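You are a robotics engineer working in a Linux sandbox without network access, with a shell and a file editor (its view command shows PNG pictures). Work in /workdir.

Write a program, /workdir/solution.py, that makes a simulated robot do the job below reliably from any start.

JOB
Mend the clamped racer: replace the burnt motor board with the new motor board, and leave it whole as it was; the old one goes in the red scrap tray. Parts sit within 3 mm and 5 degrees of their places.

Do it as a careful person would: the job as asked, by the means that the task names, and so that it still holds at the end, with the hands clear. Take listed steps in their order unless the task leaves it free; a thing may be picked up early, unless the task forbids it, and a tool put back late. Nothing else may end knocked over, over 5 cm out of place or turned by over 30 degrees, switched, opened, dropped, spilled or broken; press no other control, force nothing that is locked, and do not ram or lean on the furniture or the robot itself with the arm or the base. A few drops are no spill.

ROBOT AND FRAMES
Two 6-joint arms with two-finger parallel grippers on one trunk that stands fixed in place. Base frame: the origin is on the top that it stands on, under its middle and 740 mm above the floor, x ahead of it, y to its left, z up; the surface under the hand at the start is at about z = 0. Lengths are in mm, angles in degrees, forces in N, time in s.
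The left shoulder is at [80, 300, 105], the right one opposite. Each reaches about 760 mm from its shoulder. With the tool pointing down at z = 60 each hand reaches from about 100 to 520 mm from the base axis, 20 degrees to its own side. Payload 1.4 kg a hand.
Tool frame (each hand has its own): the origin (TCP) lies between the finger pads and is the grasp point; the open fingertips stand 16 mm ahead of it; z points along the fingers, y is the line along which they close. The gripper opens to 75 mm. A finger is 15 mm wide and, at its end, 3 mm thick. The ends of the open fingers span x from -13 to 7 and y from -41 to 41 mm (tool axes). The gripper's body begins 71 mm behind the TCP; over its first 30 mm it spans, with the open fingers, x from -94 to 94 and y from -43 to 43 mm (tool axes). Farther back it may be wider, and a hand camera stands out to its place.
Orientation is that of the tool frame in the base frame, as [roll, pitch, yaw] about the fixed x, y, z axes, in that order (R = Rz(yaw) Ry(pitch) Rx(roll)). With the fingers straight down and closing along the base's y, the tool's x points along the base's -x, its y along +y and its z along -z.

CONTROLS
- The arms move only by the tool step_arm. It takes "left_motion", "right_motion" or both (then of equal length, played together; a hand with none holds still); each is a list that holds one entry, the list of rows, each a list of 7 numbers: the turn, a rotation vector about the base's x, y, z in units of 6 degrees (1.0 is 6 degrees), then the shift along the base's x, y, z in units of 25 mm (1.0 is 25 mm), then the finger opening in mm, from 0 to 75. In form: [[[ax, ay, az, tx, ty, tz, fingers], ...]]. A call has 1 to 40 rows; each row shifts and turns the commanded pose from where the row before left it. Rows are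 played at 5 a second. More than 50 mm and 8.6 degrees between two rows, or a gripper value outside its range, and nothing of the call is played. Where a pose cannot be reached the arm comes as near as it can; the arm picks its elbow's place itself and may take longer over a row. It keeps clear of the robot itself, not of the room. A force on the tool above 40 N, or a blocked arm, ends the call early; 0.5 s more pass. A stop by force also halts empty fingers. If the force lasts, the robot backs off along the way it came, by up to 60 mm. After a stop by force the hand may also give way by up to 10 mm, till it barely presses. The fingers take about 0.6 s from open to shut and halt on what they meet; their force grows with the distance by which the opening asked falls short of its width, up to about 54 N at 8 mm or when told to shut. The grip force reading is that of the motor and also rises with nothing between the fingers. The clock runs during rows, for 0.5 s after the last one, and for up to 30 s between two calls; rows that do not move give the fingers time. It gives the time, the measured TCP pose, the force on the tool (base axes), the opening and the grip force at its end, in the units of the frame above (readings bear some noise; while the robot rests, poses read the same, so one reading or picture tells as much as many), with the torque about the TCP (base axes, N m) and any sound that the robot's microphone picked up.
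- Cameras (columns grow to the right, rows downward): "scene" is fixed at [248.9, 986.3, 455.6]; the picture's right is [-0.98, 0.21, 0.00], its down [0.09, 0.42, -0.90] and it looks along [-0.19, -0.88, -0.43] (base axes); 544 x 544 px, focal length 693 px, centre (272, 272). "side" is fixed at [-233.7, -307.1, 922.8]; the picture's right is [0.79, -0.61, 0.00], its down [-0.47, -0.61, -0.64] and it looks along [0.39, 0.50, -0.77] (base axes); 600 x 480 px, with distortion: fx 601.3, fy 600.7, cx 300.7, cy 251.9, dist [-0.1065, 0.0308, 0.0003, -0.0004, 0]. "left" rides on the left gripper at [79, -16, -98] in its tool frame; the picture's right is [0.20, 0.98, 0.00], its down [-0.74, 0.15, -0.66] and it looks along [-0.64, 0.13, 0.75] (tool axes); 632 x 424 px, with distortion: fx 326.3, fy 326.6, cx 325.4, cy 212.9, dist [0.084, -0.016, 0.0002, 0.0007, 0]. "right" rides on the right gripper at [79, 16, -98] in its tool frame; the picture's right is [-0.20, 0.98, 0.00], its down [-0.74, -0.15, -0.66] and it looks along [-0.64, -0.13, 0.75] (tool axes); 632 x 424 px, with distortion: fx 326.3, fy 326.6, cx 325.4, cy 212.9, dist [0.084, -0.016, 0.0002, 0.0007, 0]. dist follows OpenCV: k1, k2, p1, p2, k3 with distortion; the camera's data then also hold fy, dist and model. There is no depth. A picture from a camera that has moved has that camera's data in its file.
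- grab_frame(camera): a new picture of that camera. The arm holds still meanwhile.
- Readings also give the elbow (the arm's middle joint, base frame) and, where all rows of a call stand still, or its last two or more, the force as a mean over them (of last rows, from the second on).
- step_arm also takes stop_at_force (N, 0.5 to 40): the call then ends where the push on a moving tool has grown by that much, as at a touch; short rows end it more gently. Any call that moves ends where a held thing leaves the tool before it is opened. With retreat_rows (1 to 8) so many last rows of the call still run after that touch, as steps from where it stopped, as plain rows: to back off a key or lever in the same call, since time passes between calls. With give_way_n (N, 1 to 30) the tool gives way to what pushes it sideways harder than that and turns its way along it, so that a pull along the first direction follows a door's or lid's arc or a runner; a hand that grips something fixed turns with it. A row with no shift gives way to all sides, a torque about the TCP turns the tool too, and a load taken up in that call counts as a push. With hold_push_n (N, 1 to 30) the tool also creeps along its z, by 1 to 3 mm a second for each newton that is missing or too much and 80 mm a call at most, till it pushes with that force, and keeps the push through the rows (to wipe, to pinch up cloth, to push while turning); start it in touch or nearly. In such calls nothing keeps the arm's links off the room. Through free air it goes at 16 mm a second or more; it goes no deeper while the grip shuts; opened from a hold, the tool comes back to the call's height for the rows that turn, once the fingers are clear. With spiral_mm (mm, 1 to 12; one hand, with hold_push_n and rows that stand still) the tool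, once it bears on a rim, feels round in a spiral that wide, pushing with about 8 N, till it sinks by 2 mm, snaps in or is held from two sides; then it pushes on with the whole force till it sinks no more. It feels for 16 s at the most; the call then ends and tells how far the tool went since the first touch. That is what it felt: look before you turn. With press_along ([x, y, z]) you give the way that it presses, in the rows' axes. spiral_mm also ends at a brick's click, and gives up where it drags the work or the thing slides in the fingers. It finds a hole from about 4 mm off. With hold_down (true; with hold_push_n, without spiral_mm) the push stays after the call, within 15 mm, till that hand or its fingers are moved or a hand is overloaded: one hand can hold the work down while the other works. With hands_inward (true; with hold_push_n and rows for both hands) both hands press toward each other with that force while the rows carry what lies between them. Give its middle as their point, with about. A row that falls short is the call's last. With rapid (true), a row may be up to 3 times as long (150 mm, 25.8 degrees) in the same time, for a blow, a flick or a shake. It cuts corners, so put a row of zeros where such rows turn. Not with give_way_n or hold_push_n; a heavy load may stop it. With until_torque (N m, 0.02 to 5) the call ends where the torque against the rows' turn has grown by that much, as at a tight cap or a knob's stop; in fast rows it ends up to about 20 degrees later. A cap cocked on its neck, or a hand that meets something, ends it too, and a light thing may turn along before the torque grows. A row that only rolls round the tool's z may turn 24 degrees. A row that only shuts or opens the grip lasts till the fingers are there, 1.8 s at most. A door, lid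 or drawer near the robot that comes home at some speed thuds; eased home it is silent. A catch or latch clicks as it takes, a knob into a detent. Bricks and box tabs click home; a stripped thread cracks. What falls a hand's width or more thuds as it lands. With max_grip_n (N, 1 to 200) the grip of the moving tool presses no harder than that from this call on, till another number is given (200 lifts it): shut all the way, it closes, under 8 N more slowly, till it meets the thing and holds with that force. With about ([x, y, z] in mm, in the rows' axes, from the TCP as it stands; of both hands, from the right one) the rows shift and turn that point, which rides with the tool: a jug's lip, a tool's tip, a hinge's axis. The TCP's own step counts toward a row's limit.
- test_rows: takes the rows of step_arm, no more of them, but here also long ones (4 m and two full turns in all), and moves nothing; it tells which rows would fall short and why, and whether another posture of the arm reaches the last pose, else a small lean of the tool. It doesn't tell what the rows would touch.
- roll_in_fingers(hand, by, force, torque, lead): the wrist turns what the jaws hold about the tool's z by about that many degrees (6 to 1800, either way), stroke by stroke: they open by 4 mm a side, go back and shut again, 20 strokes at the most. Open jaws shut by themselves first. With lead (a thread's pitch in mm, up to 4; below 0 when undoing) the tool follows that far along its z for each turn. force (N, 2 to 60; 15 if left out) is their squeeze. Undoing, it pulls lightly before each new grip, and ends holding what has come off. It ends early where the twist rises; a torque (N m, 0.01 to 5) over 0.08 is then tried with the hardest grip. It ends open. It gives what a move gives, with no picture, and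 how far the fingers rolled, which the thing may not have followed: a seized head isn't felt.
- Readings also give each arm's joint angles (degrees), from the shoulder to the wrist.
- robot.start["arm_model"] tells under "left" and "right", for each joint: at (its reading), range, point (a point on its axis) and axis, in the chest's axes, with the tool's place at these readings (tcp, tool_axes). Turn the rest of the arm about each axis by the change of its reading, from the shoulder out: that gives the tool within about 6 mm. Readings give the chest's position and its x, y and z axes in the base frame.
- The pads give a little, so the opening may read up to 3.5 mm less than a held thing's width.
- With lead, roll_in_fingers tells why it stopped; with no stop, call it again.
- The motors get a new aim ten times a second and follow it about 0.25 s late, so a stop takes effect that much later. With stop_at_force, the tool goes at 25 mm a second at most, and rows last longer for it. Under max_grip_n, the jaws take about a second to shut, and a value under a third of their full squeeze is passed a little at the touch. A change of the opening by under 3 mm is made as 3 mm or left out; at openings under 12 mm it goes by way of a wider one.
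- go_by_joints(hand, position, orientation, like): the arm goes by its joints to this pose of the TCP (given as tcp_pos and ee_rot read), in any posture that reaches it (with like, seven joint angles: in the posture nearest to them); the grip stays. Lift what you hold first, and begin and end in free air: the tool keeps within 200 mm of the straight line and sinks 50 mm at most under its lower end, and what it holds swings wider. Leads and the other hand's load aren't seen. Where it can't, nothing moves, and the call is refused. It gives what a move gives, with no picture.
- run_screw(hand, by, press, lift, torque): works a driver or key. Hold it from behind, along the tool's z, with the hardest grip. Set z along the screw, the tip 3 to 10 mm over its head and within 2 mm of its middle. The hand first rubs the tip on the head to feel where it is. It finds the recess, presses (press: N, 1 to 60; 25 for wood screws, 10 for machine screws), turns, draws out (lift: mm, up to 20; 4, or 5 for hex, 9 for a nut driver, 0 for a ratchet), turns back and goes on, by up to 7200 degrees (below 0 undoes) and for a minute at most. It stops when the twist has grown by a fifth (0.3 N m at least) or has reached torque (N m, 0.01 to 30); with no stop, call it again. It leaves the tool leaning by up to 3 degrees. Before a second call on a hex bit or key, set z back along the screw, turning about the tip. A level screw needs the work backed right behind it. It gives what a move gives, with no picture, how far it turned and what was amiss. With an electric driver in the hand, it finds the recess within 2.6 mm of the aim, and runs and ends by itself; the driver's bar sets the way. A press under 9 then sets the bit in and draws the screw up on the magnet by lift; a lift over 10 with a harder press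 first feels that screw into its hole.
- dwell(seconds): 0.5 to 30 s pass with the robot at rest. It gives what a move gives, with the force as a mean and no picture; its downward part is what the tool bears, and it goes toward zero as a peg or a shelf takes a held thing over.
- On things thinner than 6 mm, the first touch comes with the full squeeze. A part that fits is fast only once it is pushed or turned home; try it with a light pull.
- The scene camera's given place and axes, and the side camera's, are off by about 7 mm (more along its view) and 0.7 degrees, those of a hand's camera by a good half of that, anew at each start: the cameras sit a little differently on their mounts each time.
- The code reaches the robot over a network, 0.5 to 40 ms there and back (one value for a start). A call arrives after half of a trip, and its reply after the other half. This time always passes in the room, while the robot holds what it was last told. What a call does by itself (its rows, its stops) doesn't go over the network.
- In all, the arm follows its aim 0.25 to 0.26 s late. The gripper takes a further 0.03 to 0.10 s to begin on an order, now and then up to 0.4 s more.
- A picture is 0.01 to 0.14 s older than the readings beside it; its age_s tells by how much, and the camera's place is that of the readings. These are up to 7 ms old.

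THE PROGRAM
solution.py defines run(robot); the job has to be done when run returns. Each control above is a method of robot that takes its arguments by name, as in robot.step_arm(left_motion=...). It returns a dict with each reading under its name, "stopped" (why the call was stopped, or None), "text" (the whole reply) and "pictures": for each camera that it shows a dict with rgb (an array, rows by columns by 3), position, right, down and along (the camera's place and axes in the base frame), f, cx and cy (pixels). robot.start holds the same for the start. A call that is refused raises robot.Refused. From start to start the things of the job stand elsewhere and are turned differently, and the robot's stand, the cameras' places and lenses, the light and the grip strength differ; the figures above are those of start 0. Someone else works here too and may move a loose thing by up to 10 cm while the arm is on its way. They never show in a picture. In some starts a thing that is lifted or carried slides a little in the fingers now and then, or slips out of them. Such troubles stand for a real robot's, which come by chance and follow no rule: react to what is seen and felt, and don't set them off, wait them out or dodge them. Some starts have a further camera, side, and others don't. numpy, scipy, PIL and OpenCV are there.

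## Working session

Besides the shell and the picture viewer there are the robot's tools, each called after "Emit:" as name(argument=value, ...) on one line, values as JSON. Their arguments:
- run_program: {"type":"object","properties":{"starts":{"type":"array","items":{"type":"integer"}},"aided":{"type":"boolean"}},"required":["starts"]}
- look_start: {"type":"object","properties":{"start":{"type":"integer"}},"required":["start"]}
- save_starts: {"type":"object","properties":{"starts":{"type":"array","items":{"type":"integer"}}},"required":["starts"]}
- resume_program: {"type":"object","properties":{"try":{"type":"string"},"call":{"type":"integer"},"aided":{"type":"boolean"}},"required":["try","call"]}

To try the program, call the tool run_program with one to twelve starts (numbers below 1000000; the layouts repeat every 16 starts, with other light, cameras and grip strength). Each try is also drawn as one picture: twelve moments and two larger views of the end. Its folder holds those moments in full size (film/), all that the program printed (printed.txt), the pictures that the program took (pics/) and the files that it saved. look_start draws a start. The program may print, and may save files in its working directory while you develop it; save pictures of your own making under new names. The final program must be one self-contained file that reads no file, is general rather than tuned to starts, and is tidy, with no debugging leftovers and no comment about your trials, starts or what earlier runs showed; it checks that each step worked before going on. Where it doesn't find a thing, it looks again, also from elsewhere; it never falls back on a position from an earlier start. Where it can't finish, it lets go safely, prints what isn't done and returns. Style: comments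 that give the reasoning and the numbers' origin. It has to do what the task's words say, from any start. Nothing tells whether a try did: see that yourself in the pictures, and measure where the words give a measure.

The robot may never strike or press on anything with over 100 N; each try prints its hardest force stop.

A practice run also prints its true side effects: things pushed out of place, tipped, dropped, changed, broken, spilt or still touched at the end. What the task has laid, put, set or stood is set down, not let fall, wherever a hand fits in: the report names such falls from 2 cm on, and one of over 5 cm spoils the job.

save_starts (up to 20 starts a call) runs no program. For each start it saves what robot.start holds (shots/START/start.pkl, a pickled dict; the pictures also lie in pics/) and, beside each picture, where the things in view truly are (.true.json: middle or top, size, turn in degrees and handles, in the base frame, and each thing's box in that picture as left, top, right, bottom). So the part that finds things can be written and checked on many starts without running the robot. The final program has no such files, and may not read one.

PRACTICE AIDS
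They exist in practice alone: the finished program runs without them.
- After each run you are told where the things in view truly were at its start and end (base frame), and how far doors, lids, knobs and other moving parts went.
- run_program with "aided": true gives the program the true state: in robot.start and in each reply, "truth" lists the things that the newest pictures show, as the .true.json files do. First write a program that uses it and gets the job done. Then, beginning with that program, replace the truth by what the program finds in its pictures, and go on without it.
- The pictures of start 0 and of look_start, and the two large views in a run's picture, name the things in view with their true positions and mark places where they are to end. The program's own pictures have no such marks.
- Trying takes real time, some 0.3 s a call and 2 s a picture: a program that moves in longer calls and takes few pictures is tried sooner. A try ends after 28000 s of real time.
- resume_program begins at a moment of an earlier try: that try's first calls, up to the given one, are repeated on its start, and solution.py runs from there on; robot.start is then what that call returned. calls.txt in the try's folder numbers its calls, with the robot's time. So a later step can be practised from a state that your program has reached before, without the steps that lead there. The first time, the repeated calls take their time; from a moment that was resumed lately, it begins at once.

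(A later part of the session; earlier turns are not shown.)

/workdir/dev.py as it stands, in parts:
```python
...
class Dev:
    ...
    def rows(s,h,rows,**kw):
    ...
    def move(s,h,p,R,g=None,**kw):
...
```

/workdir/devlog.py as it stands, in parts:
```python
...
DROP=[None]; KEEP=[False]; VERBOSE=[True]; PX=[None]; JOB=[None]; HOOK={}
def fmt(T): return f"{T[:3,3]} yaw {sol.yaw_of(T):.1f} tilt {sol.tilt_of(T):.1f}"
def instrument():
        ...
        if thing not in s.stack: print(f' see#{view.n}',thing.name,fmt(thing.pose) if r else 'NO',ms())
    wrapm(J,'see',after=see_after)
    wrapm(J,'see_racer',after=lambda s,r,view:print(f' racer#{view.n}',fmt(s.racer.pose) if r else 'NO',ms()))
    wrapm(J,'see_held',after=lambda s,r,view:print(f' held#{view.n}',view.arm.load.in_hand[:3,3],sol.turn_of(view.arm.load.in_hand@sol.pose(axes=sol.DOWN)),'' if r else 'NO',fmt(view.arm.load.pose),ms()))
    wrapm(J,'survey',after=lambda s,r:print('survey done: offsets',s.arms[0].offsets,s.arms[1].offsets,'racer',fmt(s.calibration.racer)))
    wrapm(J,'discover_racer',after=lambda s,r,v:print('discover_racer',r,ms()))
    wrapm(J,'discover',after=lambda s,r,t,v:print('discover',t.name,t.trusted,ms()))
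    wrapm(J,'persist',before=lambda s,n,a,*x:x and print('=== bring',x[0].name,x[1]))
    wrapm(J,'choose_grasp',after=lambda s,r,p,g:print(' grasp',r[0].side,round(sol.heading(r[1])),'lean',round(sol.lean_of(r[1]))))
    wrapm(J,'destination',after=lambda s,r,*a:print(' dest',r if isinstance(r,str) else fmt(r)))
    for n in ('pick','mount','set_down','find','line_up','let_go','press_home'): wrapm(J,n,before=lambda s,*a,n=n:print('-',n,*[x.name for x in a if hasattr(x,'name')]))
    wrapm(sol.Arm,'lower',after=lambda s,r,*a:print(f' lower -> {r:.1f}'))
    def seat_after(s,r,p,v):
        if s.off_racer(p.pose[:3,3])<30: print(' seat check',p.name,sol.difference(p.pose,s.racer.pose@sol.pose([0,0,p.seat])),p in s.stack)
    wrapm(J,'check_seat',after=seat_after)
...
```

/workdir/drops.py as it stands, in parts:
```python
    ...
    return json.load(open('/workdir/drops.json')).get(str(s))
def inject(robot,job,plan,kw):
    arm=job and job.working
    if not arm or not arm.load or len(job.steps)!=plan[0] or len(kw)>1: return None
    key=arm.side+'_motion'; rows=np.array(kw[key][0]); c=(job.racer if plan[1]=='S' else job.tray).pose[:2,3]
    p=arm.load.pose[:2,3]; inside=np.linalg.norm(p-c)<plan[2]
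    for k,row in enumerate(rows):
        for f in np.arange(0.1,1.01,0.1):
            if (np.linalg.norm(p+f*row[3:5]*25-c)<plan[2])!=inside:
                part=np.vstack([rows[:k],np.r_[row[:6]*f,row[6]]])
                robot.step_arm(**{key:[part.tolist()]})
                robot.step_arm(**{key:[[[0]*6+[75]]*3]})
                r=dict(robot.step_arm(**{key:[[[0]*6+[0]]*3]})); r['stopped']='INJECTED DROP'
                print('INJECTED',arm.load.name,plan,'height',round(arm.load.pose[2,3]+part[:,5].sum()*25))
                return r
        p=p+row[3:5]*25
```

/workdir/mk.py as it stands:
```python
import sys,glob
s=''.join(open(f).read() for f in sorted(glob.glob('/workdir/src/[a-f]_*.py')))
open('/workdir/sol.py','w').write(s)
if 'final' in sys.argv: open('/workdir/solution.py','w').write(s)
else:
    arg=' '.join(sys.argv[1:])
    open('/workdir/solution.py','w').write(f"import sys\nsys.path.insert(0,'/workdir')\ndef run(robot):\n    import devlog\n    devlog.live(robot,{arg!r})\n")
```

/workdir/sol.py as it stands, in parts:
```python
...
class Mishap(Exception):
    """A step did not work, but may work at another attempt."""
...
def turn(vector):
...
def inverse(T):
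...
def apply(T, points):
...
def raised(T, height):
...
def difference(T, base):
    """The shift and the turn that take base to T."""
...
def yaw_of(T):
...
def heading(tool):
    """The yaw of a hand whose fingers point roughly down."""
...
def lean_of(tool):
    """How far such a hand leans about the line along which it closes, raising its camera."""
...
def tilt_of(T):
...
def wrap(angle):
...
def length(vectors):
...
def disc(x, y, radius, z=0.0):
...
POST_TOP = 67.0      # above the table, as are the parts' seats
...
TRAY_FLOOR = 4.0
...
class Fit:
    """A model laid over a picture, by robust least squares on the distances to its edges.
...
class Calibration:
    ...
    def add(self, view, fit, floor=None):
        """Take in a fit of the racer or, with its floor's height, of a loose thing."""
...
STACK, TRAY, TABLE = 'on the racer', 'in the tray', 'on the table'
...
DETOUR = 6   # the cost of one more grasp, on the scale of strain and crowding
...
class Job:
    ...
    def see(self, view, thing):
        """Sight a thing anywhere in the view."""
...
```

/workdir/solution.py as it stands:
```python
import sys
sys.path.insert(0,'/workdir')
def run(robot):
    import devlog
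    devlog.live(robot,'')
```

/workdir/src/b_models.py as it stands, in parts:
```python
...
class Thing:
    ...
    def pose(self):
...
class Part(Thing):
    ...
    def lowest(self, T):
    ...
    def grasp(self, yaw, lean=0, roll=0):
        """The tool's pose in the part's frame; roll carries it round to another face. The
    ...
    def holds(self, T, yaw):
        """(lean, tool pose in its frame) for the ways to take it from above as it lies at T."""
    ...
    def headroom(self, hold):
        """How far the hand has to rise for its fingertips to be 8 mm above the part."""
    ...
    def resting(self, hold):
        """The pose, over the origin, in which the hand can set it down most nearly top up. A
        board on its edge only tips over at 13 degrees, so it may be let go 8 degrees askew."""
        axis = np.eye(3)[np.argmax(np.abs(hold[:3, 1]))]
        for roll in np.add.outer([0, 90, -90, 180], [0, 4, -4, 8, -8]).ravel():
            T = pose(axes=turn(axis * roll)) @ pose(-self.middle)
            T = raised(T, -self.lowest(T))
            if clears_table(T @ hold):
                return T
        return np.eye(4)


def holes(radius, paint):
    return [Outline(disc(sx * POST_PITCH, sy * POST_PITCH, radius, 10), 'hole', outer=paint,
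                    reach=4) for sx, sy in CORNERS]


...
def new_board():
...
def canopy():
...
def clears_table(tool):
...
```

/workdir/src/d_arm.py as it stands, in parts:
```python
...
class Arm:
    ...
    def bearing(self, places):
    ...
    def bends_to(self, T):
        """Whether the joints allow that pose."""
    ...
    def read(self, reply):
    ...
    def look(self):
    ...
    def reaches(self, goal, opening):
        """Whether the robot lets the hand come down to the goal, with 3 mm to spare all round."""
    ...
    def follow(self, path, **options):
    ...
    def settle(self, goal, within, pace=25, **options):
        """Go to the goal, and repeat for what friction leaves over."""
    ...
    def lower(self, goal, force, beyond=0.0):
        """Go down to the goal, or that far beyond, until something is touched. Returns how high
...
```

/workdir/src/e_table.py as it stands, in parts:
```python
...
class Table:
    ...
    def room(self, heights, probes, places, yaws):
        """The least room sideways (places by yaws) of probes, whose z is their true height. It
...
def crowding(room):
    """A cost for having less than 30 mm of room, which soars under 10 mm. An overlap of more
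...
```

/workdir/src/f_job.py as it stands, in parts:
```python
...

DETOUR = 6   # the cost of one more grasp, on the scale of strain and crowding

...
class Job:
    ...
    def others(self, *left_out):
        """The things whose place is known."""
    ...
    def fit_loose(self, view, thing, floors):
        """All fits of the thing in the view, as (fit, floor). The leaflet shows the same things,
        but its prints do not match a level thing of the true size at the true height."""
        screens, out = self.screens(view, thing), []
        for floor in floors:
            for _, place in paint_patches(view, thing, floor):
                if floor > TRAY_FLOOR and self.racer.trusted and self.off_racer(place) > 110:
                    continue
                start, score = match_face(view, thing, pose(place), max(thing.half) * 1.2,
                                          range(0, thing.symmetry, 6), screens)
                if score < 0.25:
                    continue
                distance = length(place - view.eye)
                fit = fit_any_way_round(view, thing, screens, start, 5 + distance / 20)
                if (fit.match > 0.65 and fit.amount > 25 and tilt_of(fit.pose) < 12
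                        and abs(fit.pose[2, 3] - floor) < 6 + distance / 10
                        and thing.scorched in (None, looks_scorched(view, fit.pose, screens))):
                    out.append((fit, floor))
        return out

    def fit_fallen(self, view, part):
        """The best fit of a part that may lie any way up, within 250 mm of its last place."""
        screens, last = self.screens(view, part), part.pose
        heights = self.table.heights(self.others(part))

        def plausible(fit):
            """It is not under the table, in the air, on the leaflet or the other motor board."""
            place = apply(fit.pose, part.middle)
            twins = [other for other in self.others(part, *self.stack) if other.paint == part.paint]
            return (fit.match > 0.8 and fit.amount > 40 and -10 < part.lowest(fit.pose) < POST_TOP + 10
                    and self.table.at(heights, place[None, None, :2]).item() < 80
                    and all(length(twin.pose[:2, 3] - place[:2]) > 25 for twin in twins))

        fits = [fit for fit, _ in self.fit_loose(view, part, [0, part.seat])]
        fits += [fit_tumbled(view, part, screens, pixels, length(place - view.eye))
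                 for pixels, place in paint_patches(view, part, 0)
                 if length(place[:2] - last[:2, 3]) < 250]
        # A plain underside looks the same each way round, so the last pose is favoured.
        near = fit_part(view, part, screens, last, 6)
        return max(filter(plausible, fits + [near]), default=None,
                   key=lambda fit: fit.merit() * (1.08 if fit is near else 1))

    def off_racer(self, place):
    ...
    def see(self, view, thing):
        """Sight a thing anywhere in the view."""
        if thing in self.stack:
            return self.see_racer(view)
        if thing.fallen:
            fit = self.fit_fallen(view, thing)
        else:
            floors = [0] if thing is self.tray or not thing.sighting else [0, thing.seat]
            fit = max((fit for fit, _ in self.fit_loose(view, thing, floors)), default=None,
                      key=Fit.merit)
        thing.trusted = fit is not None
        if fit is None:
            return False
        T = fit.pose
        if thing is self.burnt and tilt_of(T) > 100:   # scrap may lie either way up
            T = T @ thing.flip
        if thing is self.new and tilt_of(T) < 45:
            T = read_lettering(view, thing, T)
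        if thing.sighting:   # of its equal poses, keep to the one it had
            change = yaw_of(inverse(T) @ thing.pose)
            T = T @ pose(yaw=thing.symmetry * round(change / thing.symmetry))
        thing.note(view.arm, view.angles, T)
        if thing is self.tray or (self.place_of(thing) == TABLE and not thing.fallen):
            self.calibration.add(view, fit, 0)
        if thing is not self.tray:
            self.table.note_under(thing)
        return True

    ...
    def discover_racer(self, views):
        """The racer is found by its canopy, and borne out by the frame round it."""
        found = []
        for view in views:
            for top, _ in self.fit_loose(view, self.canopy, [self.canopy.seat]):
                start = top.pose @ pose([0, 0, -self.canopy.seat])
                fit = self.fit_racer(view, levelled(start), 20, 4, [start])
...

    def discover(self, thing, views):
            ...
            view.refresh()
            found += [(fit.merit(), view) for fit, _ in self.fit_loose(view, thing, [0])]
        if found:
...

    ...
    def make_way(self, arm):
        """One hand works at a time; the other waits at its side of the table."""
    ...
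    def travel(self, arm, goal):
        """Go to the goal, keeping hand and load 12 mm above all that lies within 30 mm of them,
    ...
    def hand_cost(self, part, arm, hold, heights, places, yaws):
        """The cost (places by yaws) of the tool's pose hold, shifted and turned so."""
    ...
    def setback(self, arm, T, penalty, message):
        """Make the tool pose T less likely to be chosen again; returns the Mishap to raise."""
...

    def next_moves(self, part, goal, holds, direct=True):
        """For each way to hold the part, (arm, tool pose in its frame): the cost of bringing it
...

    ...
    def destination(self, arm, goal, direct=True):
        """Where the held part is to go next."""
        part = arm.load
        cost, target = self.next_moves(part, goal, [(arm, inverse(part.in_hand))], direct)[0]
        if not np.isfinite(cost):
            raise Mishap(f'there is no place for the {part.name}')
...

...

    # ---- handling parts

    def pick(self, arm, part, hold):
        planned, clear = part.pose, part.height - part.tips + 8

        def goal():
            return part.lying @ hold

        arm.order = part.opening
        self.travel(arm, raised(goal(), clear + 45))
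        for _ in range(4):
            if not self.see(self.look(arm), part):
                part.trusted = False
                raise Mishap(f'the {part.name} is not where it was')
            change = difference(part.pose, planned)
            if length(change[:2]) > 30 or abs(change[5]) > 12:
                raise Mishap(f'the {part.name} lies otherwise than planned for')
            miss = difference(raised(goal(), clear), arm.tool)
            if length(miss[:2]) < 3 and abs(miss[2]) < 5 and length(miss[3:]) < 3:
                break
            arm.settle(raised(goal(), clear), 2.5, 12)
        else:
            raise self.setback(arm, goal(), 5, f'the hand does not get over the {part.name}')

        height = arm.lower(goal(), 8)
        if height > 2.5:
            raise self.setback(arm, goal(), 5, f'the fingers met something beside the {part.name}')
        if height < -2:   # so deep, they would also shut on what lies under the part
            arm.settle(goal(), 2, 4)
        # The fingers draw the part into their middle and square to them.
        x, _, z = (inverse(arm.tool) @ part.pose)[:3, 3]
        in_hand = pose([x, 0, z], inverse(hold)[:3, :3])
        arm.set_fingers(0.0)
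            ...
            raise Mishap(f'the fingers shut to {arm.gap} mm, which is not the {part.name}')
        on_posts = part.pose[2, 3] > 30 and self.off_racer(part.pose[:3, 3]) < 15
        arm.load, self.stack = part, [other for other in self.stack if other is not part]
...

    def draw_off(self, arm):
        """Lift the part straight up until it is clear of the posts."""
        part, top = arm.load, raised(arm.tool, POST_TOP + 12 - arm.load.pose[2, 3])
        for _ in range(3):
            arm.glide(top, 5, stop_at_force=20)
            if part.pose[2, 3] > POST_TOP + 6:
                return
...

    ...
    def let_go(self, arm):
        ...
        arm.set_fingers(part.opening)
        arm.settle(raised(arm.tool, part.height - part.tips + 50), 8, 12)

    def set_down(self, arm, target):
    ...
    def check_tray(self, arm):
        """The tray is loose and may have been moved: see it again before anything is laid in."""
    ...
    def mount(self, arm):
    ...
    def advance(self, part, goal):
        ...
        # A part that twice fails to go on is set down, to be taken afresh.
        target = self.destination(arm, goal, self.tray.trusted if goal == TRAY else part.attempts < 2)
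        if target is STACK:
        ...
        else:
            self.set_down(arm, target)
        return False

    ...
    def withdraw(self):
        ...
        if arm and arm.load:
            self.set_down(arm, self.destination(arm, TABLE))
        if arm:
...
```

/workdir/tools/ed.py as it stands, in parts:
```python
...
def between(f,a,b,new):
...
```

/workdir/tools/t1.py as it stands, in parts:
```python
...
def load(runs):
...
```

```bash
cd /workdir; cat > /tmp/e.py <<'EOF'
from tools.ed import *
sub(F,'"""All fits of the thing in the view, as (fit, floor). The leaflet shows the same things,\n        but its prints do not match a level thing of the true size at the true height."""',
 '"""All fits of the thing, standing at one of those heights. The leaflet shows the same\n        things, but its prints do not match a level thing of the true size at the true height."""')
sub(F,"out.append((fit, floor))","out.append(fit)")
sub(F,"fits = [fit for fit, _ in self.fit_loose(view, part, [0, part.seat])]","fits = self.fit_loose(view, part, [0, part.seat])")
sub(F,"""            fit = max((fit for fit, _ in self.fit_loose(view, thing, floors)), default=None,
                      key=Fit.merit)
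""","""            fit = max(self.fit_loose(view, thing, floors), default=None, key=Fit.merit)
""")
sub(F,"for top, _ in self.fit_loose","for top in self.fit_loose")
sub(F,"for fit, _ in self.fit_loose(view, thing, [0])]","for fit in self.fit_loose(view, thing, [0])]")
between(F,"    def next_moves(","    # ---- handling parts",'''    def next_moves(self, part, goal, holds, direct=True, rest=np.eye(4)):
        """For each way to hold the part, (arm, tool pose in its frame): the cost of bringing it
        to the goal, where it is to go next, and the pose to set it down in there.

        Where a hold does not serve at the goal, the part is set down on the table on the way,
        in the attitude rest, placed and turned so that the hold which does serve is an easy one.
        """
        here, heights = part.pose, self.table.heights(self.others(part))
        yaws = np.arange(0.0, 360, 15) + yaw_of(self.racer.pose)
        outline = apply(rest, np.vstack([part.corners, disc(0, 0, part.half[0]), disc(0, 0, 8)]))
        outline = np.unique(outline.round() * [1, 1, 0], axis=0)

        def costs(ways, places, floor):
            common = (crowding(self.table.room(heights, outline + [0, 0, floor], places, yaws))
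                      + np.abs(wrap(yaws - yaw_of(here))) / 180)
            out = []
            for arm, hold in ways:
                cost = self.hand_cost(part, arm, raised(rest @ hold, floor), heights, places, yaws)
                out.append(np.where(length(places - arm.base)[:, None] < REACH, common + cost, np.inf))
            return np.array(out)

        def best(cost, where, places, floor):
            row, column = np.unravel_index(np.argmin(cost), cost.shape)
            return cost[row, column], where, pose([*places[row], floor], yaw=yaws[column]) @ rest

        # Only the racer's own arm, with its camera over the nose, sees the posts well enough.
        finishers, finish = [(self.fitter, part.grasp(0))], np.zeros(1)
        moves = [(np.inf, None, None)] * len(holds)
        if tilt_of(rest) > 45:   # the next hold has to bring it a quarter turn nearer to top up
            finishers = [(arm, hold) for yaw in part.grasps for _, hold in part.holds(rest, yaw)
                         if tilt_of(part.resting(hold)) < tilt_of(rest) - 45 for arm in self.arms]
        elif goal == TRAY:
            places = apply(self.tray.pose, [(x, y, 0) for x in range(-20, 21, 10)
                                            for y in range(-30, 31, 10)])[:, :2]
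            finishers = [(arm, part.grasp(yaw)) for arm in self.arms for yaw in part.grasps]
            finish = costs(finishers, places, TRAY_FLOOR).min((1, 2))
            if direct:
                moves = [best(cost, TRAY, places, TRAY_FLOOR)
                         for cost in costs(holds, places, TRAY_FLOOR)]
        elif goal == STACK and direct:
            moves = [(0 if arm is self.fitter and abs(heading(hold)) < 45 and abs(lean_of(hold)) < 12
                      else np.inf, STACK, None) for arm, hold in holds]

        places = self.table.places[::4, ::4][(heights == 0)[::4, ::4]]
        places = places[np.min([length(places - arm.base) for arm in self.arms], 0) < REACH]
        onward = np.min(costs(finishers, places, 0) + finish[:, None, None], 0)
        # Where no finisher reaches, the part at least gets nearer to one.
        onward = np.minimum(onward, 30 + length(places - self.fitter.base)[:, None] / 20)
        onward += DETOUR * (1 + part.rests) + length(places - here[:2, 3])[:, None] / 100
        relays = [best(cost + onward, TABLE, places, 0) for cost in costs(holds, places, 0)]
        return [min(pair, key=lambda move: move[0]) for pair in zip(moves, relays)]

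    def destination(self, arm, goal, direct=True):
        """Where the held part is to go next, and the pose to set it down in there."""
        part, hold = arm.load, inverse(arm.load.in_hand)
        cost, where, target = self.next_moves(part, goal, [(arm, hold)], direct, part.resting(hold))[0]
        if not np.isfinite(cost):
            raise Mishap(f'there is no place for the {part.name}')
        return where, target

    def choose_grasp(self, part, goal):
        """The best arm and hold for taking the part, counting what has to follow. Close to the
        racer or to the robot's feet and mast, the hand may only fit in with a lean.

        A part that lies on its edge or its back is turned a quarter at a time: it is taken with
        the hand leaning far one way, and set down with the hand leaning the other way.
        """
        if part in self.stack:
            return self.fitter, part.grasp(0)
        heights, place = self.table.heights(self.others(part)), part.pose[:2, 3]
        ways = [(arm, yaw) for arm in self.arms for yaw in part.grasps]
        moves = self.next_moves(part, goal, [(arm, part.grasp(yaw)) for arm, yaw in ways])
        options = []
        for (arm, yaw), (onward, *_) in zip(ways, moves):
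            for lean, hold in part.holds(part.lying, yaw):
                T = pose([*-place, 0]) @ part.lying @ hold
                cost = self.hand_cost(part, arm, T, heights, place[None], np.zeros(1)).item()
                cost += onward + (lean / 10) ** 2 + tilt_of(part.resting(hold)) / 2
                if np.isfinite(cost):
                    options.append((cost, arm, hold))
        for _, arm, hold in sorted(options, key=lambda option: option[0]):
            T = part.lying @ hold
            if arm.bends_to(T) and arm.bends_to(raised(T, part.headroom(hold))):
                self.make_way(arm)
                if arm.reaches(T, part.opening):
                    return arm, hold
        part.trusted = False
        raise Mishap(f'no hand gets at the {part.name}')

''')
sub(F,"DETOUR = 6 ","REACH = 415   # from its foot, for an upright hand with room to lift\nDETOUR = 6  ")
between(F,"    def pick(self","        if height > 2.5:",'''    def pick(self, arm, part, hold):
        planned, clear = part.pose, part.headroom(hold)

        def goal(height=0):
            """The grasp, or a pose that much higher with the part still between the fingers."""
            T = part.lying @ hold
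            up = [0, 0, 1] - T[2, 1] * T[:3, 1]
            return pose(up * height / up[2]) @ T

        arm.order = part.opening
        self.travel(arm, goal(clear + 45))
        for _ in range(4):
            if not self.see(self.look(arm), part):
                part.trusted = False
                raise self.setback(arm, goal(), 5, f'the {part.name} is not where it was')
            change = difference(part.pose, planned)
            if length(change[:2]) > 30 or length(change[3:]) > 12:
                raise Mishap(f'the {part.name} lies otherwise than planned for')
            miss = difference(goal(clear), arm.tool)
            if length(miss[:2]) < 3 and abs(miss[2]) < 5 and length(miss[3:]) < 3:
                break
            try:
                arm.settle(goal(clear), 2.5, 12, stop_at_force=20)
            except Mishap as mishap:
                raise self.setback(arm, goal(), 30, mishap)
        else:
            raise self.setback(arm, goal(), 5, f'the hand does not get over the {part.name}')

        height = arm.lower(goal(), 8)
''')
sub(F,"on_posts = part.pose[2, 3] > 30 and self.off_racer(part.pose[:3, 3]) < 15","on_posts = part.lowest(part.pose) > 30 and self.off_racer(part.pose[:3, 3]) < 50")
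sub(F,"""        part, top = arm.load, raised(arm.tool, POST_TOP + 12 - arm.load.pose[2, 3])
""","""        part = arm.load
        top = raised(arm.tool, POST_TOP + 12 - part.lowest(part.pose))
""")
sub(F,"            if part.pose[2, 3] > POST_TOP + 6:","            if part.lowest(part.pose) > POST_TOP + 6:")
sub(F,"arm.settle(raised(arm.tool, part.height - part.tips + 50), 8, 12)","arm.settle(raised(arm.tool, part.headroom(inverse(part.in_hand)) + 42), 8, 12)")
between(F,"        target = self.destination(arm, goal, self.tray","        else:\n            self.set_down(arm, target)",'''        direct = self.tray.trusted if goal == TRAY else part.attempts < 2
        where, target = self.destination(arm, goal, direct)
        if where == STACK:
            self.mount(arm)
        elif where == TRAY:
            self.check_tray(arm)
            self.set_down(arm, self.destination(arm, goal)[1])
            self.tray.trusted = False   # the check is to rest on a fresh sight of both
''')
sub(F,"self.set_down(arm, self.destination(arm, TABLE))","self.set_down(arm, self.destination(arm, TABLE)[1])")
sub('/workdir/devlog.py',"print(' dest',r if isinstance(r,str) else fmt(r))","print(' dest',r[0],'' if r[1] is None else fmt(r[1]))")
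sub('/workdir/devlog.py',"print(' grasp',r[0].side,round(sol.heading(r[1])),'lean',round(sol.lean_of(r[1])))","print(' grasp',r[0].side,round(sol.heading(r[1])),'lean',round(sol.lean_of(r[1])),'world lean',round(sol.lean_of(p.pose@r[1])),'wrist',round(sol.wrap(sol.heading(p.pose@r[1])-r[0].bearing(p.pose[:3,3]))),'rest',round(sol.tilt_of(p.resting(r[1]))))")
EOF
python - < /tmp/e.py; python mk.py; cat > /tmp/a.py <<'EOF'
from tools.off import *
for part in (new_board(),canopy()):
    for R in ([0,0,0],[180,0,0],[0,90,0],[0,-90,0],[90,0,0]):
        T=pose([0,0,0],turn(R)); T=raised(T,-part.lowest(T))
        for yaw in part.grasps[:2]:
            print(part.name[:6],R,yaw,[(l,round(tilt_of(part.resting(h)))) for l,h in part.holds(T,yaw)])
EOF
python - < /tmp/a.py
```

```text
new mo [0, 0, 0] 0 [(-40, 0), (-32, 0), (-24, 0), (-16, 0), (-8, 0), (0, 0), (8, 0), (16, 0), (24, 0), (32, 0), (40, 0)]
new mo [0, 0, 0] 90 [(-40, 0), (-32, 0), (-24, 0), (-16, 0), (-8, 0), (0, 0), (8, 0), (16, 0), (24, 0), (32, 0), (40, 0)]
new mo [180, 0, 0] 0 [(-40, 94), (-32, 180), (-24, 180), (-16, 180), (-8, 180), (0, 180), (8, 180), (16, 180), (24, 180), (32, 180), (40, 94)]
new mo [180, 0, 0] 90 [(-40, 94), (-32, 180), (-24, 180), (-16, 180), (-8, 180), (0, 180), (8, 180), (16, 180), (24, 180), (32, 180), (40, 94)]
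new mo [0, 90, 0] 0 [(-40, 90), (-32, 90), (-24, 90), (-16, 90), (-8, 90), (0, 90), (8, 90), (16, 90), (24, 90), (32, 90), (40, 90), (48, 4)]
new mo [0, 90, 0] 90 []
new mo [0, -90, 0] 0 [(-40, 8), (-32, 90), (-24, 90), (-16, 90), (-8, 90), (0, 90), (8, 90), (16, 90), (24, 90), (32, 90), (40, 90), (48, 90)]
new mo [0, -90, 0] 90 []
new mo [90, 0, 0] 0 []
new mo [90, 0, 0] 90 [(-40, 8), (-32, 90), (-24, 90), (-16, 90), (-8, 90), (0, 90), (8, 90), (16, 90), (24, 90), (32, 90), (40, 90), (48, 90)]
canopy [0, 0, 0] 0 [(-40, 0), (-32, 0), (-24, 0), (-16, 0), (-8, 0), (0, 0), (8, 0), (16, 0), (24, 0), (32, 0), (40, 0)]
canopy [0, 0, 0] 180 [(-40, 0), (-32, 0), (-24, 0), (-16, 0), (-8, 0), (0, 0), (8, 0), (16, 0), (24, 0), (32, 0), (40, 0)]
canopy [180, 0, 0] 0 [(-40, 90), (-32, 90), (-24, 98), (-16, 180), (-8, 180), (0, 180), (8, 180), (16, 180), (24, 180), (32, 180), (40, 94)]
canopy [180, 0, 0] 180 [(-40, 90), (-32, 98), (-24, 180), (-16, 180), (-8, 180), (0, 180), (8, 180), (16, 180), (24, 180), (32, 94), (40, 90)]
canopy [0, 90, 0] 0 [(-40, 90), (-32, 90), (-24, 90), (-16, 90), (-8, 90), (0, 90), (8, 90), (16, 90), (24, 90), (32, 90), (40, 8), (48, 0)]
canopy [0, 90, 0] 180 [(-40, 4), (-32, 90), (-24, 90), (-16, 90), (-8, 90), (0, 90), (8, 90), (16, 90), (24, 90), (32, 90), (40, 90), (48, 90)]
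canopy [0, -90, 0] 0 [(-48, 0), (-40, 4), (-32, 90), (-24, 90), (-16, 90), (-8, 90), (0, 90), (8, 90), (16, 90), (24, 90), (32, 90), (40, 90), (48, 90)]
canopy [0, -90, 0] 180 [(-48, 90), (-40, 90), (-32, 90), (-24, 90), (-16, 90), (-8, 90), (0, 90), (8, 90), (16, 90), (24, 90), (32, 90), (40, 8), (48, 0)]
canopy [90, 0, 0] 0 []
canopy [90, 0, 0] 180 []
```

```bash
cd /workdir; cat > /tmp/e.py <<'EOF'
from tools.ed import *
between(B,"        axis = np.eye(3)[np.argmax(np.abs(hold[:3, 1]))]","\n\ndef holes(",'''        axis, rests = np.eye(3)[np.argmax(np.abs(hold[:3, 1]))], []
        for roll in np.add.outer([0, 90, -90, 180], [0, 4, -4, 8, -8]).ravel():
            T = pose(axes=turn(axis * roll)) @ pose(-self.middle)
            rests.append(raised(T, -self.lowest(T)))
        # A rest higher than half its width is the canopy's on its lens, where it would not stay.
        return min(rests, key=lambda T: (not clears_table(T @ hold),
                                         apply(T, self.middle)[2] > self.half[0] + 5))
''')
s=open('/workdir/drops.py').read()
s=s[:s.index('def inject')]+'''def inject(robot,job,plan,kw):
    arm=job and job.working
    if not arm or not arm.load or len(job.steps)!=plan[0] or any(k not in ('left_motion','right_motion','stop_at_force') for k in kw): return None
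    key=arm.side+'_motion'; rows=np.array(kw[key][0]); c=(job.tray if plan[1]=='T' else job.racer).pose[:2,3]
    p=arm.load.pose[:3,3]
    def state(p):
        if plan[1] in 'ST': return np.linalg.norm(p[:2]-c)<plan[2]
        if plan[1]=='H': return p[2]>plan[2]
        return np.linalg.norm(p[:2]-c)<40 and p[2]<plan[2]
    inside=state(p)
    for k,row in enumerate(rows):
        for f in np.arange(0.1,1.01,0.1):
            if state(p+f*row[3:6]*25)!=inside:
                part=np.vstack([rows[:k],np.r_[row[:6]*f,row[6]]])
                robot.step_arm(**{key:[part.tolist()]})
                robot.step_arm(**{key:[[[0]*6+[75]]*3]})
                robot.step_arm(**{key:[[[0,0,0,0,0,0.8,75]]]})
                r=dict(robot.step_arm(**{key:[[[0]*6+[0]]*3]})); r['stopped']='INJECTED DROP'
                print('INJECTED',arm.load.name,plan,'height',round(arm.load.pose[2,3]+part[:,5].sum()*25))
                return r
        p=p+row[3:6]*25
'''
open('/workdir/drops.py','w').write(s)
EOF
python - < /tmp/e.py; python mk.py drops; python - < /tmp/a.py | grep canopy | head -5; for r in 027_start84 027_start80; do python devlog.py $r -q | tail -2 | cut -c1-150; done
```

```text
canopy [0, 0, 0] 0 [(-40, 0), (-32, 0), (-24, 0), (-16, 0), (-8, 0), (0, 0), (8, 0), (16, 0), (24, 0), (32, 0), (40, 0)]
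canopy [0, 0, 0] 180 [(-40, 0), (-32, 0), (-24, 0), (-16, 0), (-8, 0), (0, 0), (8, 0), (16, 0), (24, 0), (32, 0), (40, 0)]
canopy [180, 0, 0] 0 [(-40, 180), (-32, 180), (-24, 180), (-16, 180), (-8, 180), (0, 180), (8, 180), (16, 180), (24, 180), (32, 180), (40, 94)]
canopy [180, 0, 0] 180 [(-40, 90), (-32, 98), (-24, 180), (-16, 180), (-8, 180), (0, 180), (8, 180), (16, 180), (24, 180), (32, 180), (40, 180)]
canopy [0, 90, 0] 0 [(-40, 90), (-32, 90), (-24, 90), (-16, 90), (-8, 90), (0, 90), (8, 90), (16, 90), (24, 90), (32, 90), (40, 8), (48, 0)]
end of tape
calls 30 pics 14 MB 234 cpu 16.1 offsets [ 0.   1.  -0.9 -1.1  0.2  0.2] [-0.  -0.8 -0.5 -1.3 -1.3  0. ]
end of tape
calls 30 pics 14 MB 226 cpu 14.3 offsets [ 0.  -0.6  0.4 -0.9  0.8 -1.8] [ 0.  0. -0. -0. -0.  0.]
```

```bash
cd /workdir; python devlog.py 027_start84 -q | tail -8 | cut -c1-150
```

```text
survey done: offsets [-0.   1.  -0.9 -1.2  0.1  0.1] [-0.  -0.8 -0.5 -1.3 -1.3  0. ] racer [213.3  59.2   0. ] yaw 0.3 tilt 0.0
=== bring canopy on the table
 grasp left 0 lean 0 world lean 0 wrist 58 rest 0
- pick canopy
 racer#30 [214.1  58.9  -0.3] yaw 0.3 tilt 0.4 (0.97/426)
TAPE DIVERGES at 31 step_arm step_arm ['left_motion'] ['left_motion', 'stop_at_force']
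end of tape
calls 30 pics 14 MB 234 cpu 15.7 offsets [ 0.   1.  -0.9 -1.1  0.2  0.2] [-0.  -0.8 -0.5 -1.3 -1.3  0. ]
```

Emit:
run_program(starts=[101,103,104,105,106,107,108,109,110,113,115,116])

```text
start 101: the program ran to its end; ended at 174 s after 92 calls; force stops 0; side effects: none; picture: runs/030_start101/film.png
truly, at the start (base frame, mm): new motor board middle [126.0, -192.0, 5.0], turned -30.0 degrees; drone canopy middle [247.0, 60.0, 58.0], turned -90.0 degrees; red scrap tray top [250.0, 350.0, 4.0], turned -90.0 degrees; scrap tray middle [250.0, 350.0, 13.0], turned -90.0 degrees; leaflet middle [505.0, 179.0, 133.0], turned -86.0 degrees; glue gun middle [615.0, -460.0, 18.0], turned -86.0 degrees; duct tape middle [615.0, 580.0, 24.0], turned -94.0 degrees
truly, at the end (base frame, mm): new motor board middle [126.0, -192.0, 5.0], turned -30.0 degrees; flight controller middle [255.0, 60.0, 59.0], turned -92.0 degrees; drone canopy middle [201.0, 216.0, 18.0], turned 29.0 degrees; burnt motor board middle [255.0, 60.0, 49.0], turned -90.0 degrees; red scrap tray top [250.0, 351.0, 4.0], turned -90.0 degrees; scrap tray middle [250.0, 351.0, 13.0], turned -90.0 degrees; leaflet middle [505.0, 179.0, 133.0], turned -86.0 degrees; glue gun middle [615.0, -460.0, 18.0], turned -86.0 degrees
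trying again
no hand gets at the canopy; trying again
no hand gets at the canopy; trying again
Stopped: the canopy could not be brought on the table.
Not done: canopy on the table; flight controller on the table; burnt motor board in the tray; new mo

start 103: the program ran to its end; ended at 183 s after 99 calls; force stops 0; side effects: none; picture: runs/030_start103/film.png
truly, at the start (base frame, mm): new motor board middle [161.0, -100.0, 5.0], turned 120.0 degrees; drone canopy middle [247.0, 60.0, 58.0], turned -90.0 degrees; red scrap tray top [250.0, 350.0, 4.0], turned -90.0 degrees; scrap tray middle [250.0, 350.0, 13.0], turned -90.0 degrees; glue gun middle [615.0, -460.0, 18.0], turned -86.0 degrees; leaflet middle [499.0, 65.0, 133.0], turned -76.0 degrees
truly, at the end (base frame, mm): new motor board middle [161.0, -100.0, 5.0], turned 120.0 degrees; flight controller middle [255.0, 60.0, 59.0], turned -90.0 degrees; drone canopy middle [49.0, 112.0, 18.0], turned 166.0 degrees; burnt motor board middle [255.0, 60.0, 49.0], turned -90.0 degrees; red scrap tray top [250.0, 350.0, 4.0], turned -90.0 degrees; scrap tray middle [250.0, 350.0, 13.0], turned -90.0 degrees; leaflet middle [499.0, 65.0, 133.0], turned -76.0 degrees; glue gun middle [615.0, -460.0, 18.0], turned -86.0 degrees
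trying again
no hand gets at the canopy; trying again
no hand gets at the canopy; trying again
Stopped: the canopy could not be brought on the table.
Not done: canopy on the table; flight controller on the table; burnt motor board in the tray; new mo

start 104: the program ran to its end; ended at 354 s after 234 calls; force stops 0; side effects: none; picture: runs/030_start104/film.png
truly, at the start (base frame, mm): new motor board middle [242.0, -216.0, 5.0], turned 87.0 degrees; drone canopy middle [247.0, 60.0, 58.0], turned -90.0 degrees; red scrap tray top [250.0, 350.0, 4.0], turned -90.0 degrees; scrap tray middle [250.0, 350.0, 13.0], turned -90.0 degrees; leaflet middle [580.0, 153.0, 133.0], turned -98.0 degrees; glue gun middle [615.0, -460.0, 18.0], turned -86.0 degrees; duct tape middle [615.0, 580.0, 24.0], turned -94.0 degrees
truly, at the end (base frame, mm): new motor board middle [255.0, 60.0, 49.0], turned -90.0 degrees; drone canopy middle [247.0, 60.0, 58.0], turned -90.0 degrees; burnt motor board middle [248.0, 351.0, 9.0], turned -90.0 degrees; red scrap tray top [250.0, 350.0, 4.0], turned -90.0 degrees; scrap tray middle [250.0, 350.0, 13.0], turned -90.0 degrees; leaflet middle [580.0, 153.0, 133.0], turned -98.0 degrees; glue gun middle [615.0, -460.0, 18.0], turned -86.0 degrees
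ng lies where the flight controller was to go; trying again
the flight controller left the fingers; trying again
the flight controller lies otherwise than planned for; trying again
Done: the new motor board is in the racer, the burnt one in the tray.

start 105: the program ran to its end; ended at 166 s after 92 calls; force stops 0; side effects: mend fc is still touched; picture: runs/030_start105/film.png
truly, at the start (base frame, mm): new motor board middle [174.0, -63.0, 5.0], turned 50.0 degrees; drone canopy middle [197.0, 60.0, 58.0], turned -90.0 degrees; red scrap tray top [200.0, 350.0, 4.0], turned -90.0 degrees; scrap tray middle [200.0, 350.0, 13.0], turned -90.0 degrees; glue gun middle [565.0, -460.0, 18.0], turned -86.0 degrees; leaflet middle [492.0, 44.0, 133.0], turned -97.0 degrees; duct tape middle [565.0, 580.0, 24.0], turned -94.0 degrees
truly, at the end (base frame, mm): new motor board middle [174.0, -63.0, 5.0], turned 50.0 degrees; flight controller middle [333.0, 348.0, 5.0], turned 165.0 degrees; drone canopy middle [305.0, 238.0, 18.0], turned -90.0 degrees; red scrap tray top [200.0, 350.0, 4.0], turned -90.0 degrees; scrap tray middle [200.0, 350.0, 13.0], turned -90.0 degrees; duct tape middle [565.0, 580.0, 24.0], turned -94.0 degrees; leaflet middle [492.0, 44.0, 133.0], turned -97.0 degrees; glue gun middle [565.0, -460.0, 18.0], turned -86.0 degrees
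the flight controller left the fingers; trying again
Traceback (most recent call last):
ValueError: operands could not be broadcast together with shapes (1843,24) (1843,0)

start 106: the program ran to its end; ended at 405 s after 208 calls; force stops 0; side effects: mend burnt was dropped, not set down; picture: runs/030_start106/film.png
truly, at the start (base frame, mm): new motor board middle [140.0, -126.0, 5.0], turned -166.0 degrees; drone canopy middle [247.0, 160.0, 58.0], turned -90.0 degrees; red scrap tray top [250.0, 450.0, 4.0], turned -90.0 degrees; leaflet middle [519.0, 266.0, 133.0], turned -107.0 degrees; scrap tray middle [250.0, 450.0, 13.0], turned -90.0 degrees; glue gun middle [615.0, -360.0, 18.0], turned -86.0 degrees
truly, at the end (base frame, mm): new motor board middle [140.0, -126.0, 5.0], turned -166.0 degrees; flight controller middle [241.0, 301.0, 5.0], turned -45.0 degrees; drone canopy middle [93.0, 133.0, 18.0], turned -120.0 degrees; burnt motor board middle [247.0, 235.0, 5.0], turned 84.0 degrees; red scrap tray top [250.0, 450.0, 4.0], turned -90.0 degrees; scrap tray middle [250.0, 450.0, 13.0], turned -90.0 degrees; leaflet middle [519.0, 266.0, 133.0], turned -107.0 degrees; glue gun middle [615.0, -360.0, 18.0], turned -86.0 degrees
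t where it was; trying again
the burnt motor board is not where it was; trying again
Stopped: the burnt motor board could not be brought in the tray.
Not done: burnt motor board in the tray; new motor board on the racer; flight controller on the race

start 107: the program ran to its end; ended at 292 s after 134 calls; force stops 0; side effects: mend burnt was dropped, not set down; picture: runs/030_start107/film.png
truly, at the start (base frame, mm): new motor board middle [237.0, -88.0, 5.0], turned -28.0 degrees; drone canopy middle [197.0, 60.0, 58.0], turned -90.0 degrees; red scrap tray top [200.0, 350.0, 4.0], turned -90.0 degrees; scrap tray middle [200.0, 350.0, 13.0], turned -90.0 degrees; leaflet middle [524.0, -74.0, 133.0], turned -83.0 degrees; glue gun middle [565.0, -460.0, 18.0], turned -86.0 degrees; duct tape middle [565.0, 580.0, 24.0], turned -94.0 degrees
truly, at the end (base frame, mm): new motor board middle [237.0, -88.0, 5.0], turned -28.0 degrees; flight controller middle [197.0, 206.0, 5.0], turned -60.0 degrees; drone canopy middle [302.0, 236.0, 18.0], turned -90.0 degrees; burnt motor board middle [199.0, 124.0, 8.0], turned -88.0 degrees; red scrap tray top [200.0, 350.0, 4.0], turned -90.0 degrees; scrap tray middle [200.0, 350.0, 13.0], turned -90.0 degrees; leaflet middle [524.0, -74.0, 133.0], turned -83.0 degrees; glue gun middle [565.0, -460.0, 18.0], turned -86.0 degrees; duct tape middle [565.0, 580.0, 24.0], turned -94.0 degrees
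 burnt motor board; trying again
no hand gets at the burnt motor board; trying again
Stopped: the burnt motor board could not be brought in the tray.
Not done: burnt motor board in the tray; new motor board on the racer; flight controller on the race

start 108: the program ran to its end; ended at 377 s after 200 calls; force stops 0; side effects: mend burnt was dropped, not set down; picture: runs/030_start108/film.png
truly, at the start (base frame, mm): new motor board middle [234.0, -234.0, 5.0], turned 115.0 degrees; drone canopy middle [247.0, 60.0, 58.0], turned -90.0 degrees; red scrap tray top [250.0, 350.0, 4.0], turned -90.0 degrees; scrap tray middle [250.0, 350.0, 13.0], turned -90.0 degrees; leaflet middle [458.0, 20.0, 133.0], turned -102.0 degrees; glue gun middle [615.0, -460.0, 18.0], turned -86.0 degrees; duct tape middle [615.0, 580.0, 24.0], turned -94.0 degrees
truly, at the end (base frame, mm): new motor board middle [234.0, -234.0, 5.0], turned 115.0 degrees; flight controller middle [101.0, 93.0, 5.0], turned -135.0 degrees; drone canopy middle [259.0, 218.0, 18.0], turned -133.0 degrees; burnt motor board middle [227.0, 255.0, 19.0], turned 110.0 degrees; red scrap tray top [250.0, 350.0, 4.0], turned -90.0 degrees; scrap tray middle [250.0, 350.0, 13.0], turned -90.0 degrees; leaflet middle [458.0, 20.0, 133.0], turned -102.0 degrees; glue gun middle [615.0, -460.0, 18.0], turned -86.0 degrees
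 burnt motor board; trying again
no hand gets at the burnt motor board; trying again
Stopped: the burnt motor board could not be brought in the tray.
Not done: burnt motor board in the tray; new motor board on the racer; flight controller on the race

start 109: the program ran to its end; ended at 300 s after 194 calls; force stops 0; side effects: none; picture: runs/030_start109/film.png
truly, at the start (base frame, mm): new motor board middle [348.0, -209.0, 5.0], turned -127.0 degrees; drone canopy middle [247.0, 60.0, 58.0], turned -90.0 degrees; red scrap tray top [250.0, 350.0, 4.0], turned -90.0 degrees; scrap tray middle [250.0, 350.0, 13.0], turned -90.0 degrees; leaflet middle [542.0, 80.0, 133.0], turned -78.0 degrees; glue gun middle [615.0, -460.0, 18.0], turned -86.0 degrees; duct tape middle [615.0, 580.0, 24.0], turned -94.0 degrees
truly, at the end (base frame, mm): new motor board middle [255.0, 61.0, 49.0], turned -90.0 degrees; drone canopy middle [247.0, 60.0, 58.0], turned -90.0 degrees; burnt motor board middle [244.0, 351.0, 9.0], turned -90.0 degrees; red scrap tray top [250.0, 350.0, 4.0], turned -90.0 degrees; scrap tray middle [250.0, 350.0, 13.0], turned -90.0 degrees; leaflet middle [542.0, 80.0, 133.0], turned -78.0 degrees; glue gun middle [615.0, -460.0, 18.0], turned -86.0 degrees
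the new motor board lies otherwise than planned for; trying again
Done: the new motor board is in the racer, the burnt one in the tray.

start 110: the program ran to its end; ended at 328 s after 207 calls; force stops 0; side effects: none; picture: runs/030_start110/film.png
truly, at the start (base frame, mm): new motor board middle [92.0, -108.0, 5.0], turned -104.0 degrees; drone canopy middle [247.0, 160.0, 58.0], turned -90.0 degrees; red scrap tray top [250.0, 450.0, 4.0], turned -90.0 degrees; leaflet middle [535.0, 274.0, 133.0], turned -93.0 degrees; scrap tray middle [250.0, 450.0, 13.0], turned -90.0 degrees; glue gun middle [615.0, -360.0, 18.0], turned -86.0 degrees
truly, at the end (base frame, mm): new motor board middle [255.0, 160.0, 49.0], turned -90.0 degrees; drone canopy middle [247.0, 160.0, 58.0], turned -90.0 degrees; burnt motor board middle [247.0, 450.0, 9.0], turned -91.0 degrees; red scrap tray top [250.0, 450.0, 4.0], turned -90.0 degrees; scrap tray middle [250.0, 450.0, 13.0], turned -90.0 degrees; leaflet middle [535.0, 274.0, 133.0], turned -93.0 degrees; glue gun middle [615.0, -360.0, 18.0], turned -86.0 degrees
the new motor board left the fingers; trying again
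Done: the new motor board is in the racer, the burnt one in the tray.

start 113: the program ran to its end; ended at 324 s after 206 calls; force stops 0; side effects: none; picture: runs/030_start113/film.png
truly, at the start (base frame, mm): new motor board middle [197.0, -140.0, 5.0], turned 102.0 degrees; drone canopy middle [197.0, 60.0, 58.0], turned -90.0 degrees; red scrap tray top [200.0, 350.0, 4.0], turned -90.0 degrees; scrap tray middle [200.0, 350.0, 13.0], turned -90.0 degrees; glue gun middle [565.0, -460.0, 18.0], turned -86.0 degrees; leaflet middle [495.0, 112.0, 133.0], turned -81.0 degrees; duct tape middle [565.0, 580.0, 24.0], turned -94.0 degrees
truly, at the end (base frame, mm): new motor board middle [205.0, 60.0, 49.0], turned -90.0 degrees; drone canopy middle [197.0, 60.0, 58.0], turned -90.0 degrees; burnt motor board middle [187.0, 362.0, 9.0], turned -120.0 degrees; red scrap tray top [200.0, 350.0, 4.0], turned -90.0 degrees; scrap tray middle [200.0, 350.0, 13.0], turned -90.0 degrees; leaflet middle [495.0, 112.0, 133.0], turned -81.0 degrees; glue gun middle [565.0, -460.0, 18.0], turned -86.0 degrees; duct tape middle [565.0, 580.0, 24.0], turned -94.0 degrees
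the flight controller lies otherwise than planned for; trying again
the flight controller left the fingers; trying again
Done: the new motor board is in the racer, the burnt one in the tray.

start 115: the program ran to its end; ended at 644 s after 425 calls; force stops 0; side effects: none; picture: runs/030_start115/film.png
truly, at the start (base frame, mm): new motor board middle [244.0, -164.0, 5.0], turned 82.0 degrees; drone canopy middle [197.0, 60.0, 58.0], turned -90.0 degrees; red scrap tray top [200.0, 350.0, 4.0], turned -90.0 degrees; leaflet middle [499.0, 157.0, 133.0], turned -109.0 degrees; scrap tray middle [200.0, 350.0, 13.0], turned -90.0 degrees; glue gun middle [565.0, -460.0, 18.0], turned -86.0 degrees; duct tape middle [565.0, 580.0, 24.0], turned -94.0 degrees
truly, at the end (base frame, mm): new motor board middle [205.0, 60.0, 49.0], turned -90.0 degrees; flight controller middle [205.0, 60.0, 59.0], turned -90.0 degrees; drone canopy middle [292.0, 279.0, 18.0], turned 132.0 degrees; burnt motor board middle [199.0, 362.0, 9.0], turned -105.0 degrees; red scrap tray top [199.0, 352.0, 4.0], turned -90.0 degrees; scrap tray middle [199.0, 352.0, 13.0], turned -90.0 degrees; leaflet middle [499.0, 157.0, 133.0], turned -109.0 degrees; glue gun middle [565.0, -460.0, 18.0], turned -86.0 degrees; duct tape middle [565.0, 580.0, 24.0], turned -94.0 degrees
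not where it was; trying again
the canopy is not where it was; trying again
the canopy is not where it was; trying again
the canopy is not where it was; trying again
Stopped: the canopy could not be brought on the racer.
Not done: canopy on the racer

start 116: the program ran to its end; ended at 305 s after 196 calls; force stops 0; side effects: none; picture: runs/030_start116/film.png
truly, at the start (base frame, mm): new motor board middle [168.0, -59.0, 5.0], turned -96.0 degrees; drone canopy middle [197.0, 60.0, 58.0], turned -90.0 degrees; red scrap tray top [200.0, 350.0, 4.0], turned -90.0 degrees; leaflet middle [496.0, 31.0, 133.0], turned -86.0 degrees; scrap tray middle [200.0, 350.0, 13.0], turned -90.0 degrees; glue gun middle [565.0, -460.0, 18.0], turned -86.0 degrees; duct tape middle [565.0, 580.0, 24.0], turned -94.0 degrees
truly, at the end (base frame, mm): new motor board middle [205.0, 61.0, 49.0], turned -90.0 degrees; drone canopy middle [197.0, 60.0, 58.0], turned -91.0 degrees; burnt motor board middle [195.0, 363.0, 9.0], turned -105.0 degrees; red scrap tray top [200.0, 350.0, 4.0], turned -90.0 degrees; scrap tray middle [200.0, 350.0, 13.0], turned -90.0 degrees; glue gun middle [565.0, -460.0, 18.0], turned -86.0 degrees; leaflet middle [496.0, 31.0, 133.0], turned -86.0 degrees
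the canopy left the fingers; trying again
Done: the new motor board is in the racer, the burnt one in the tray.
```

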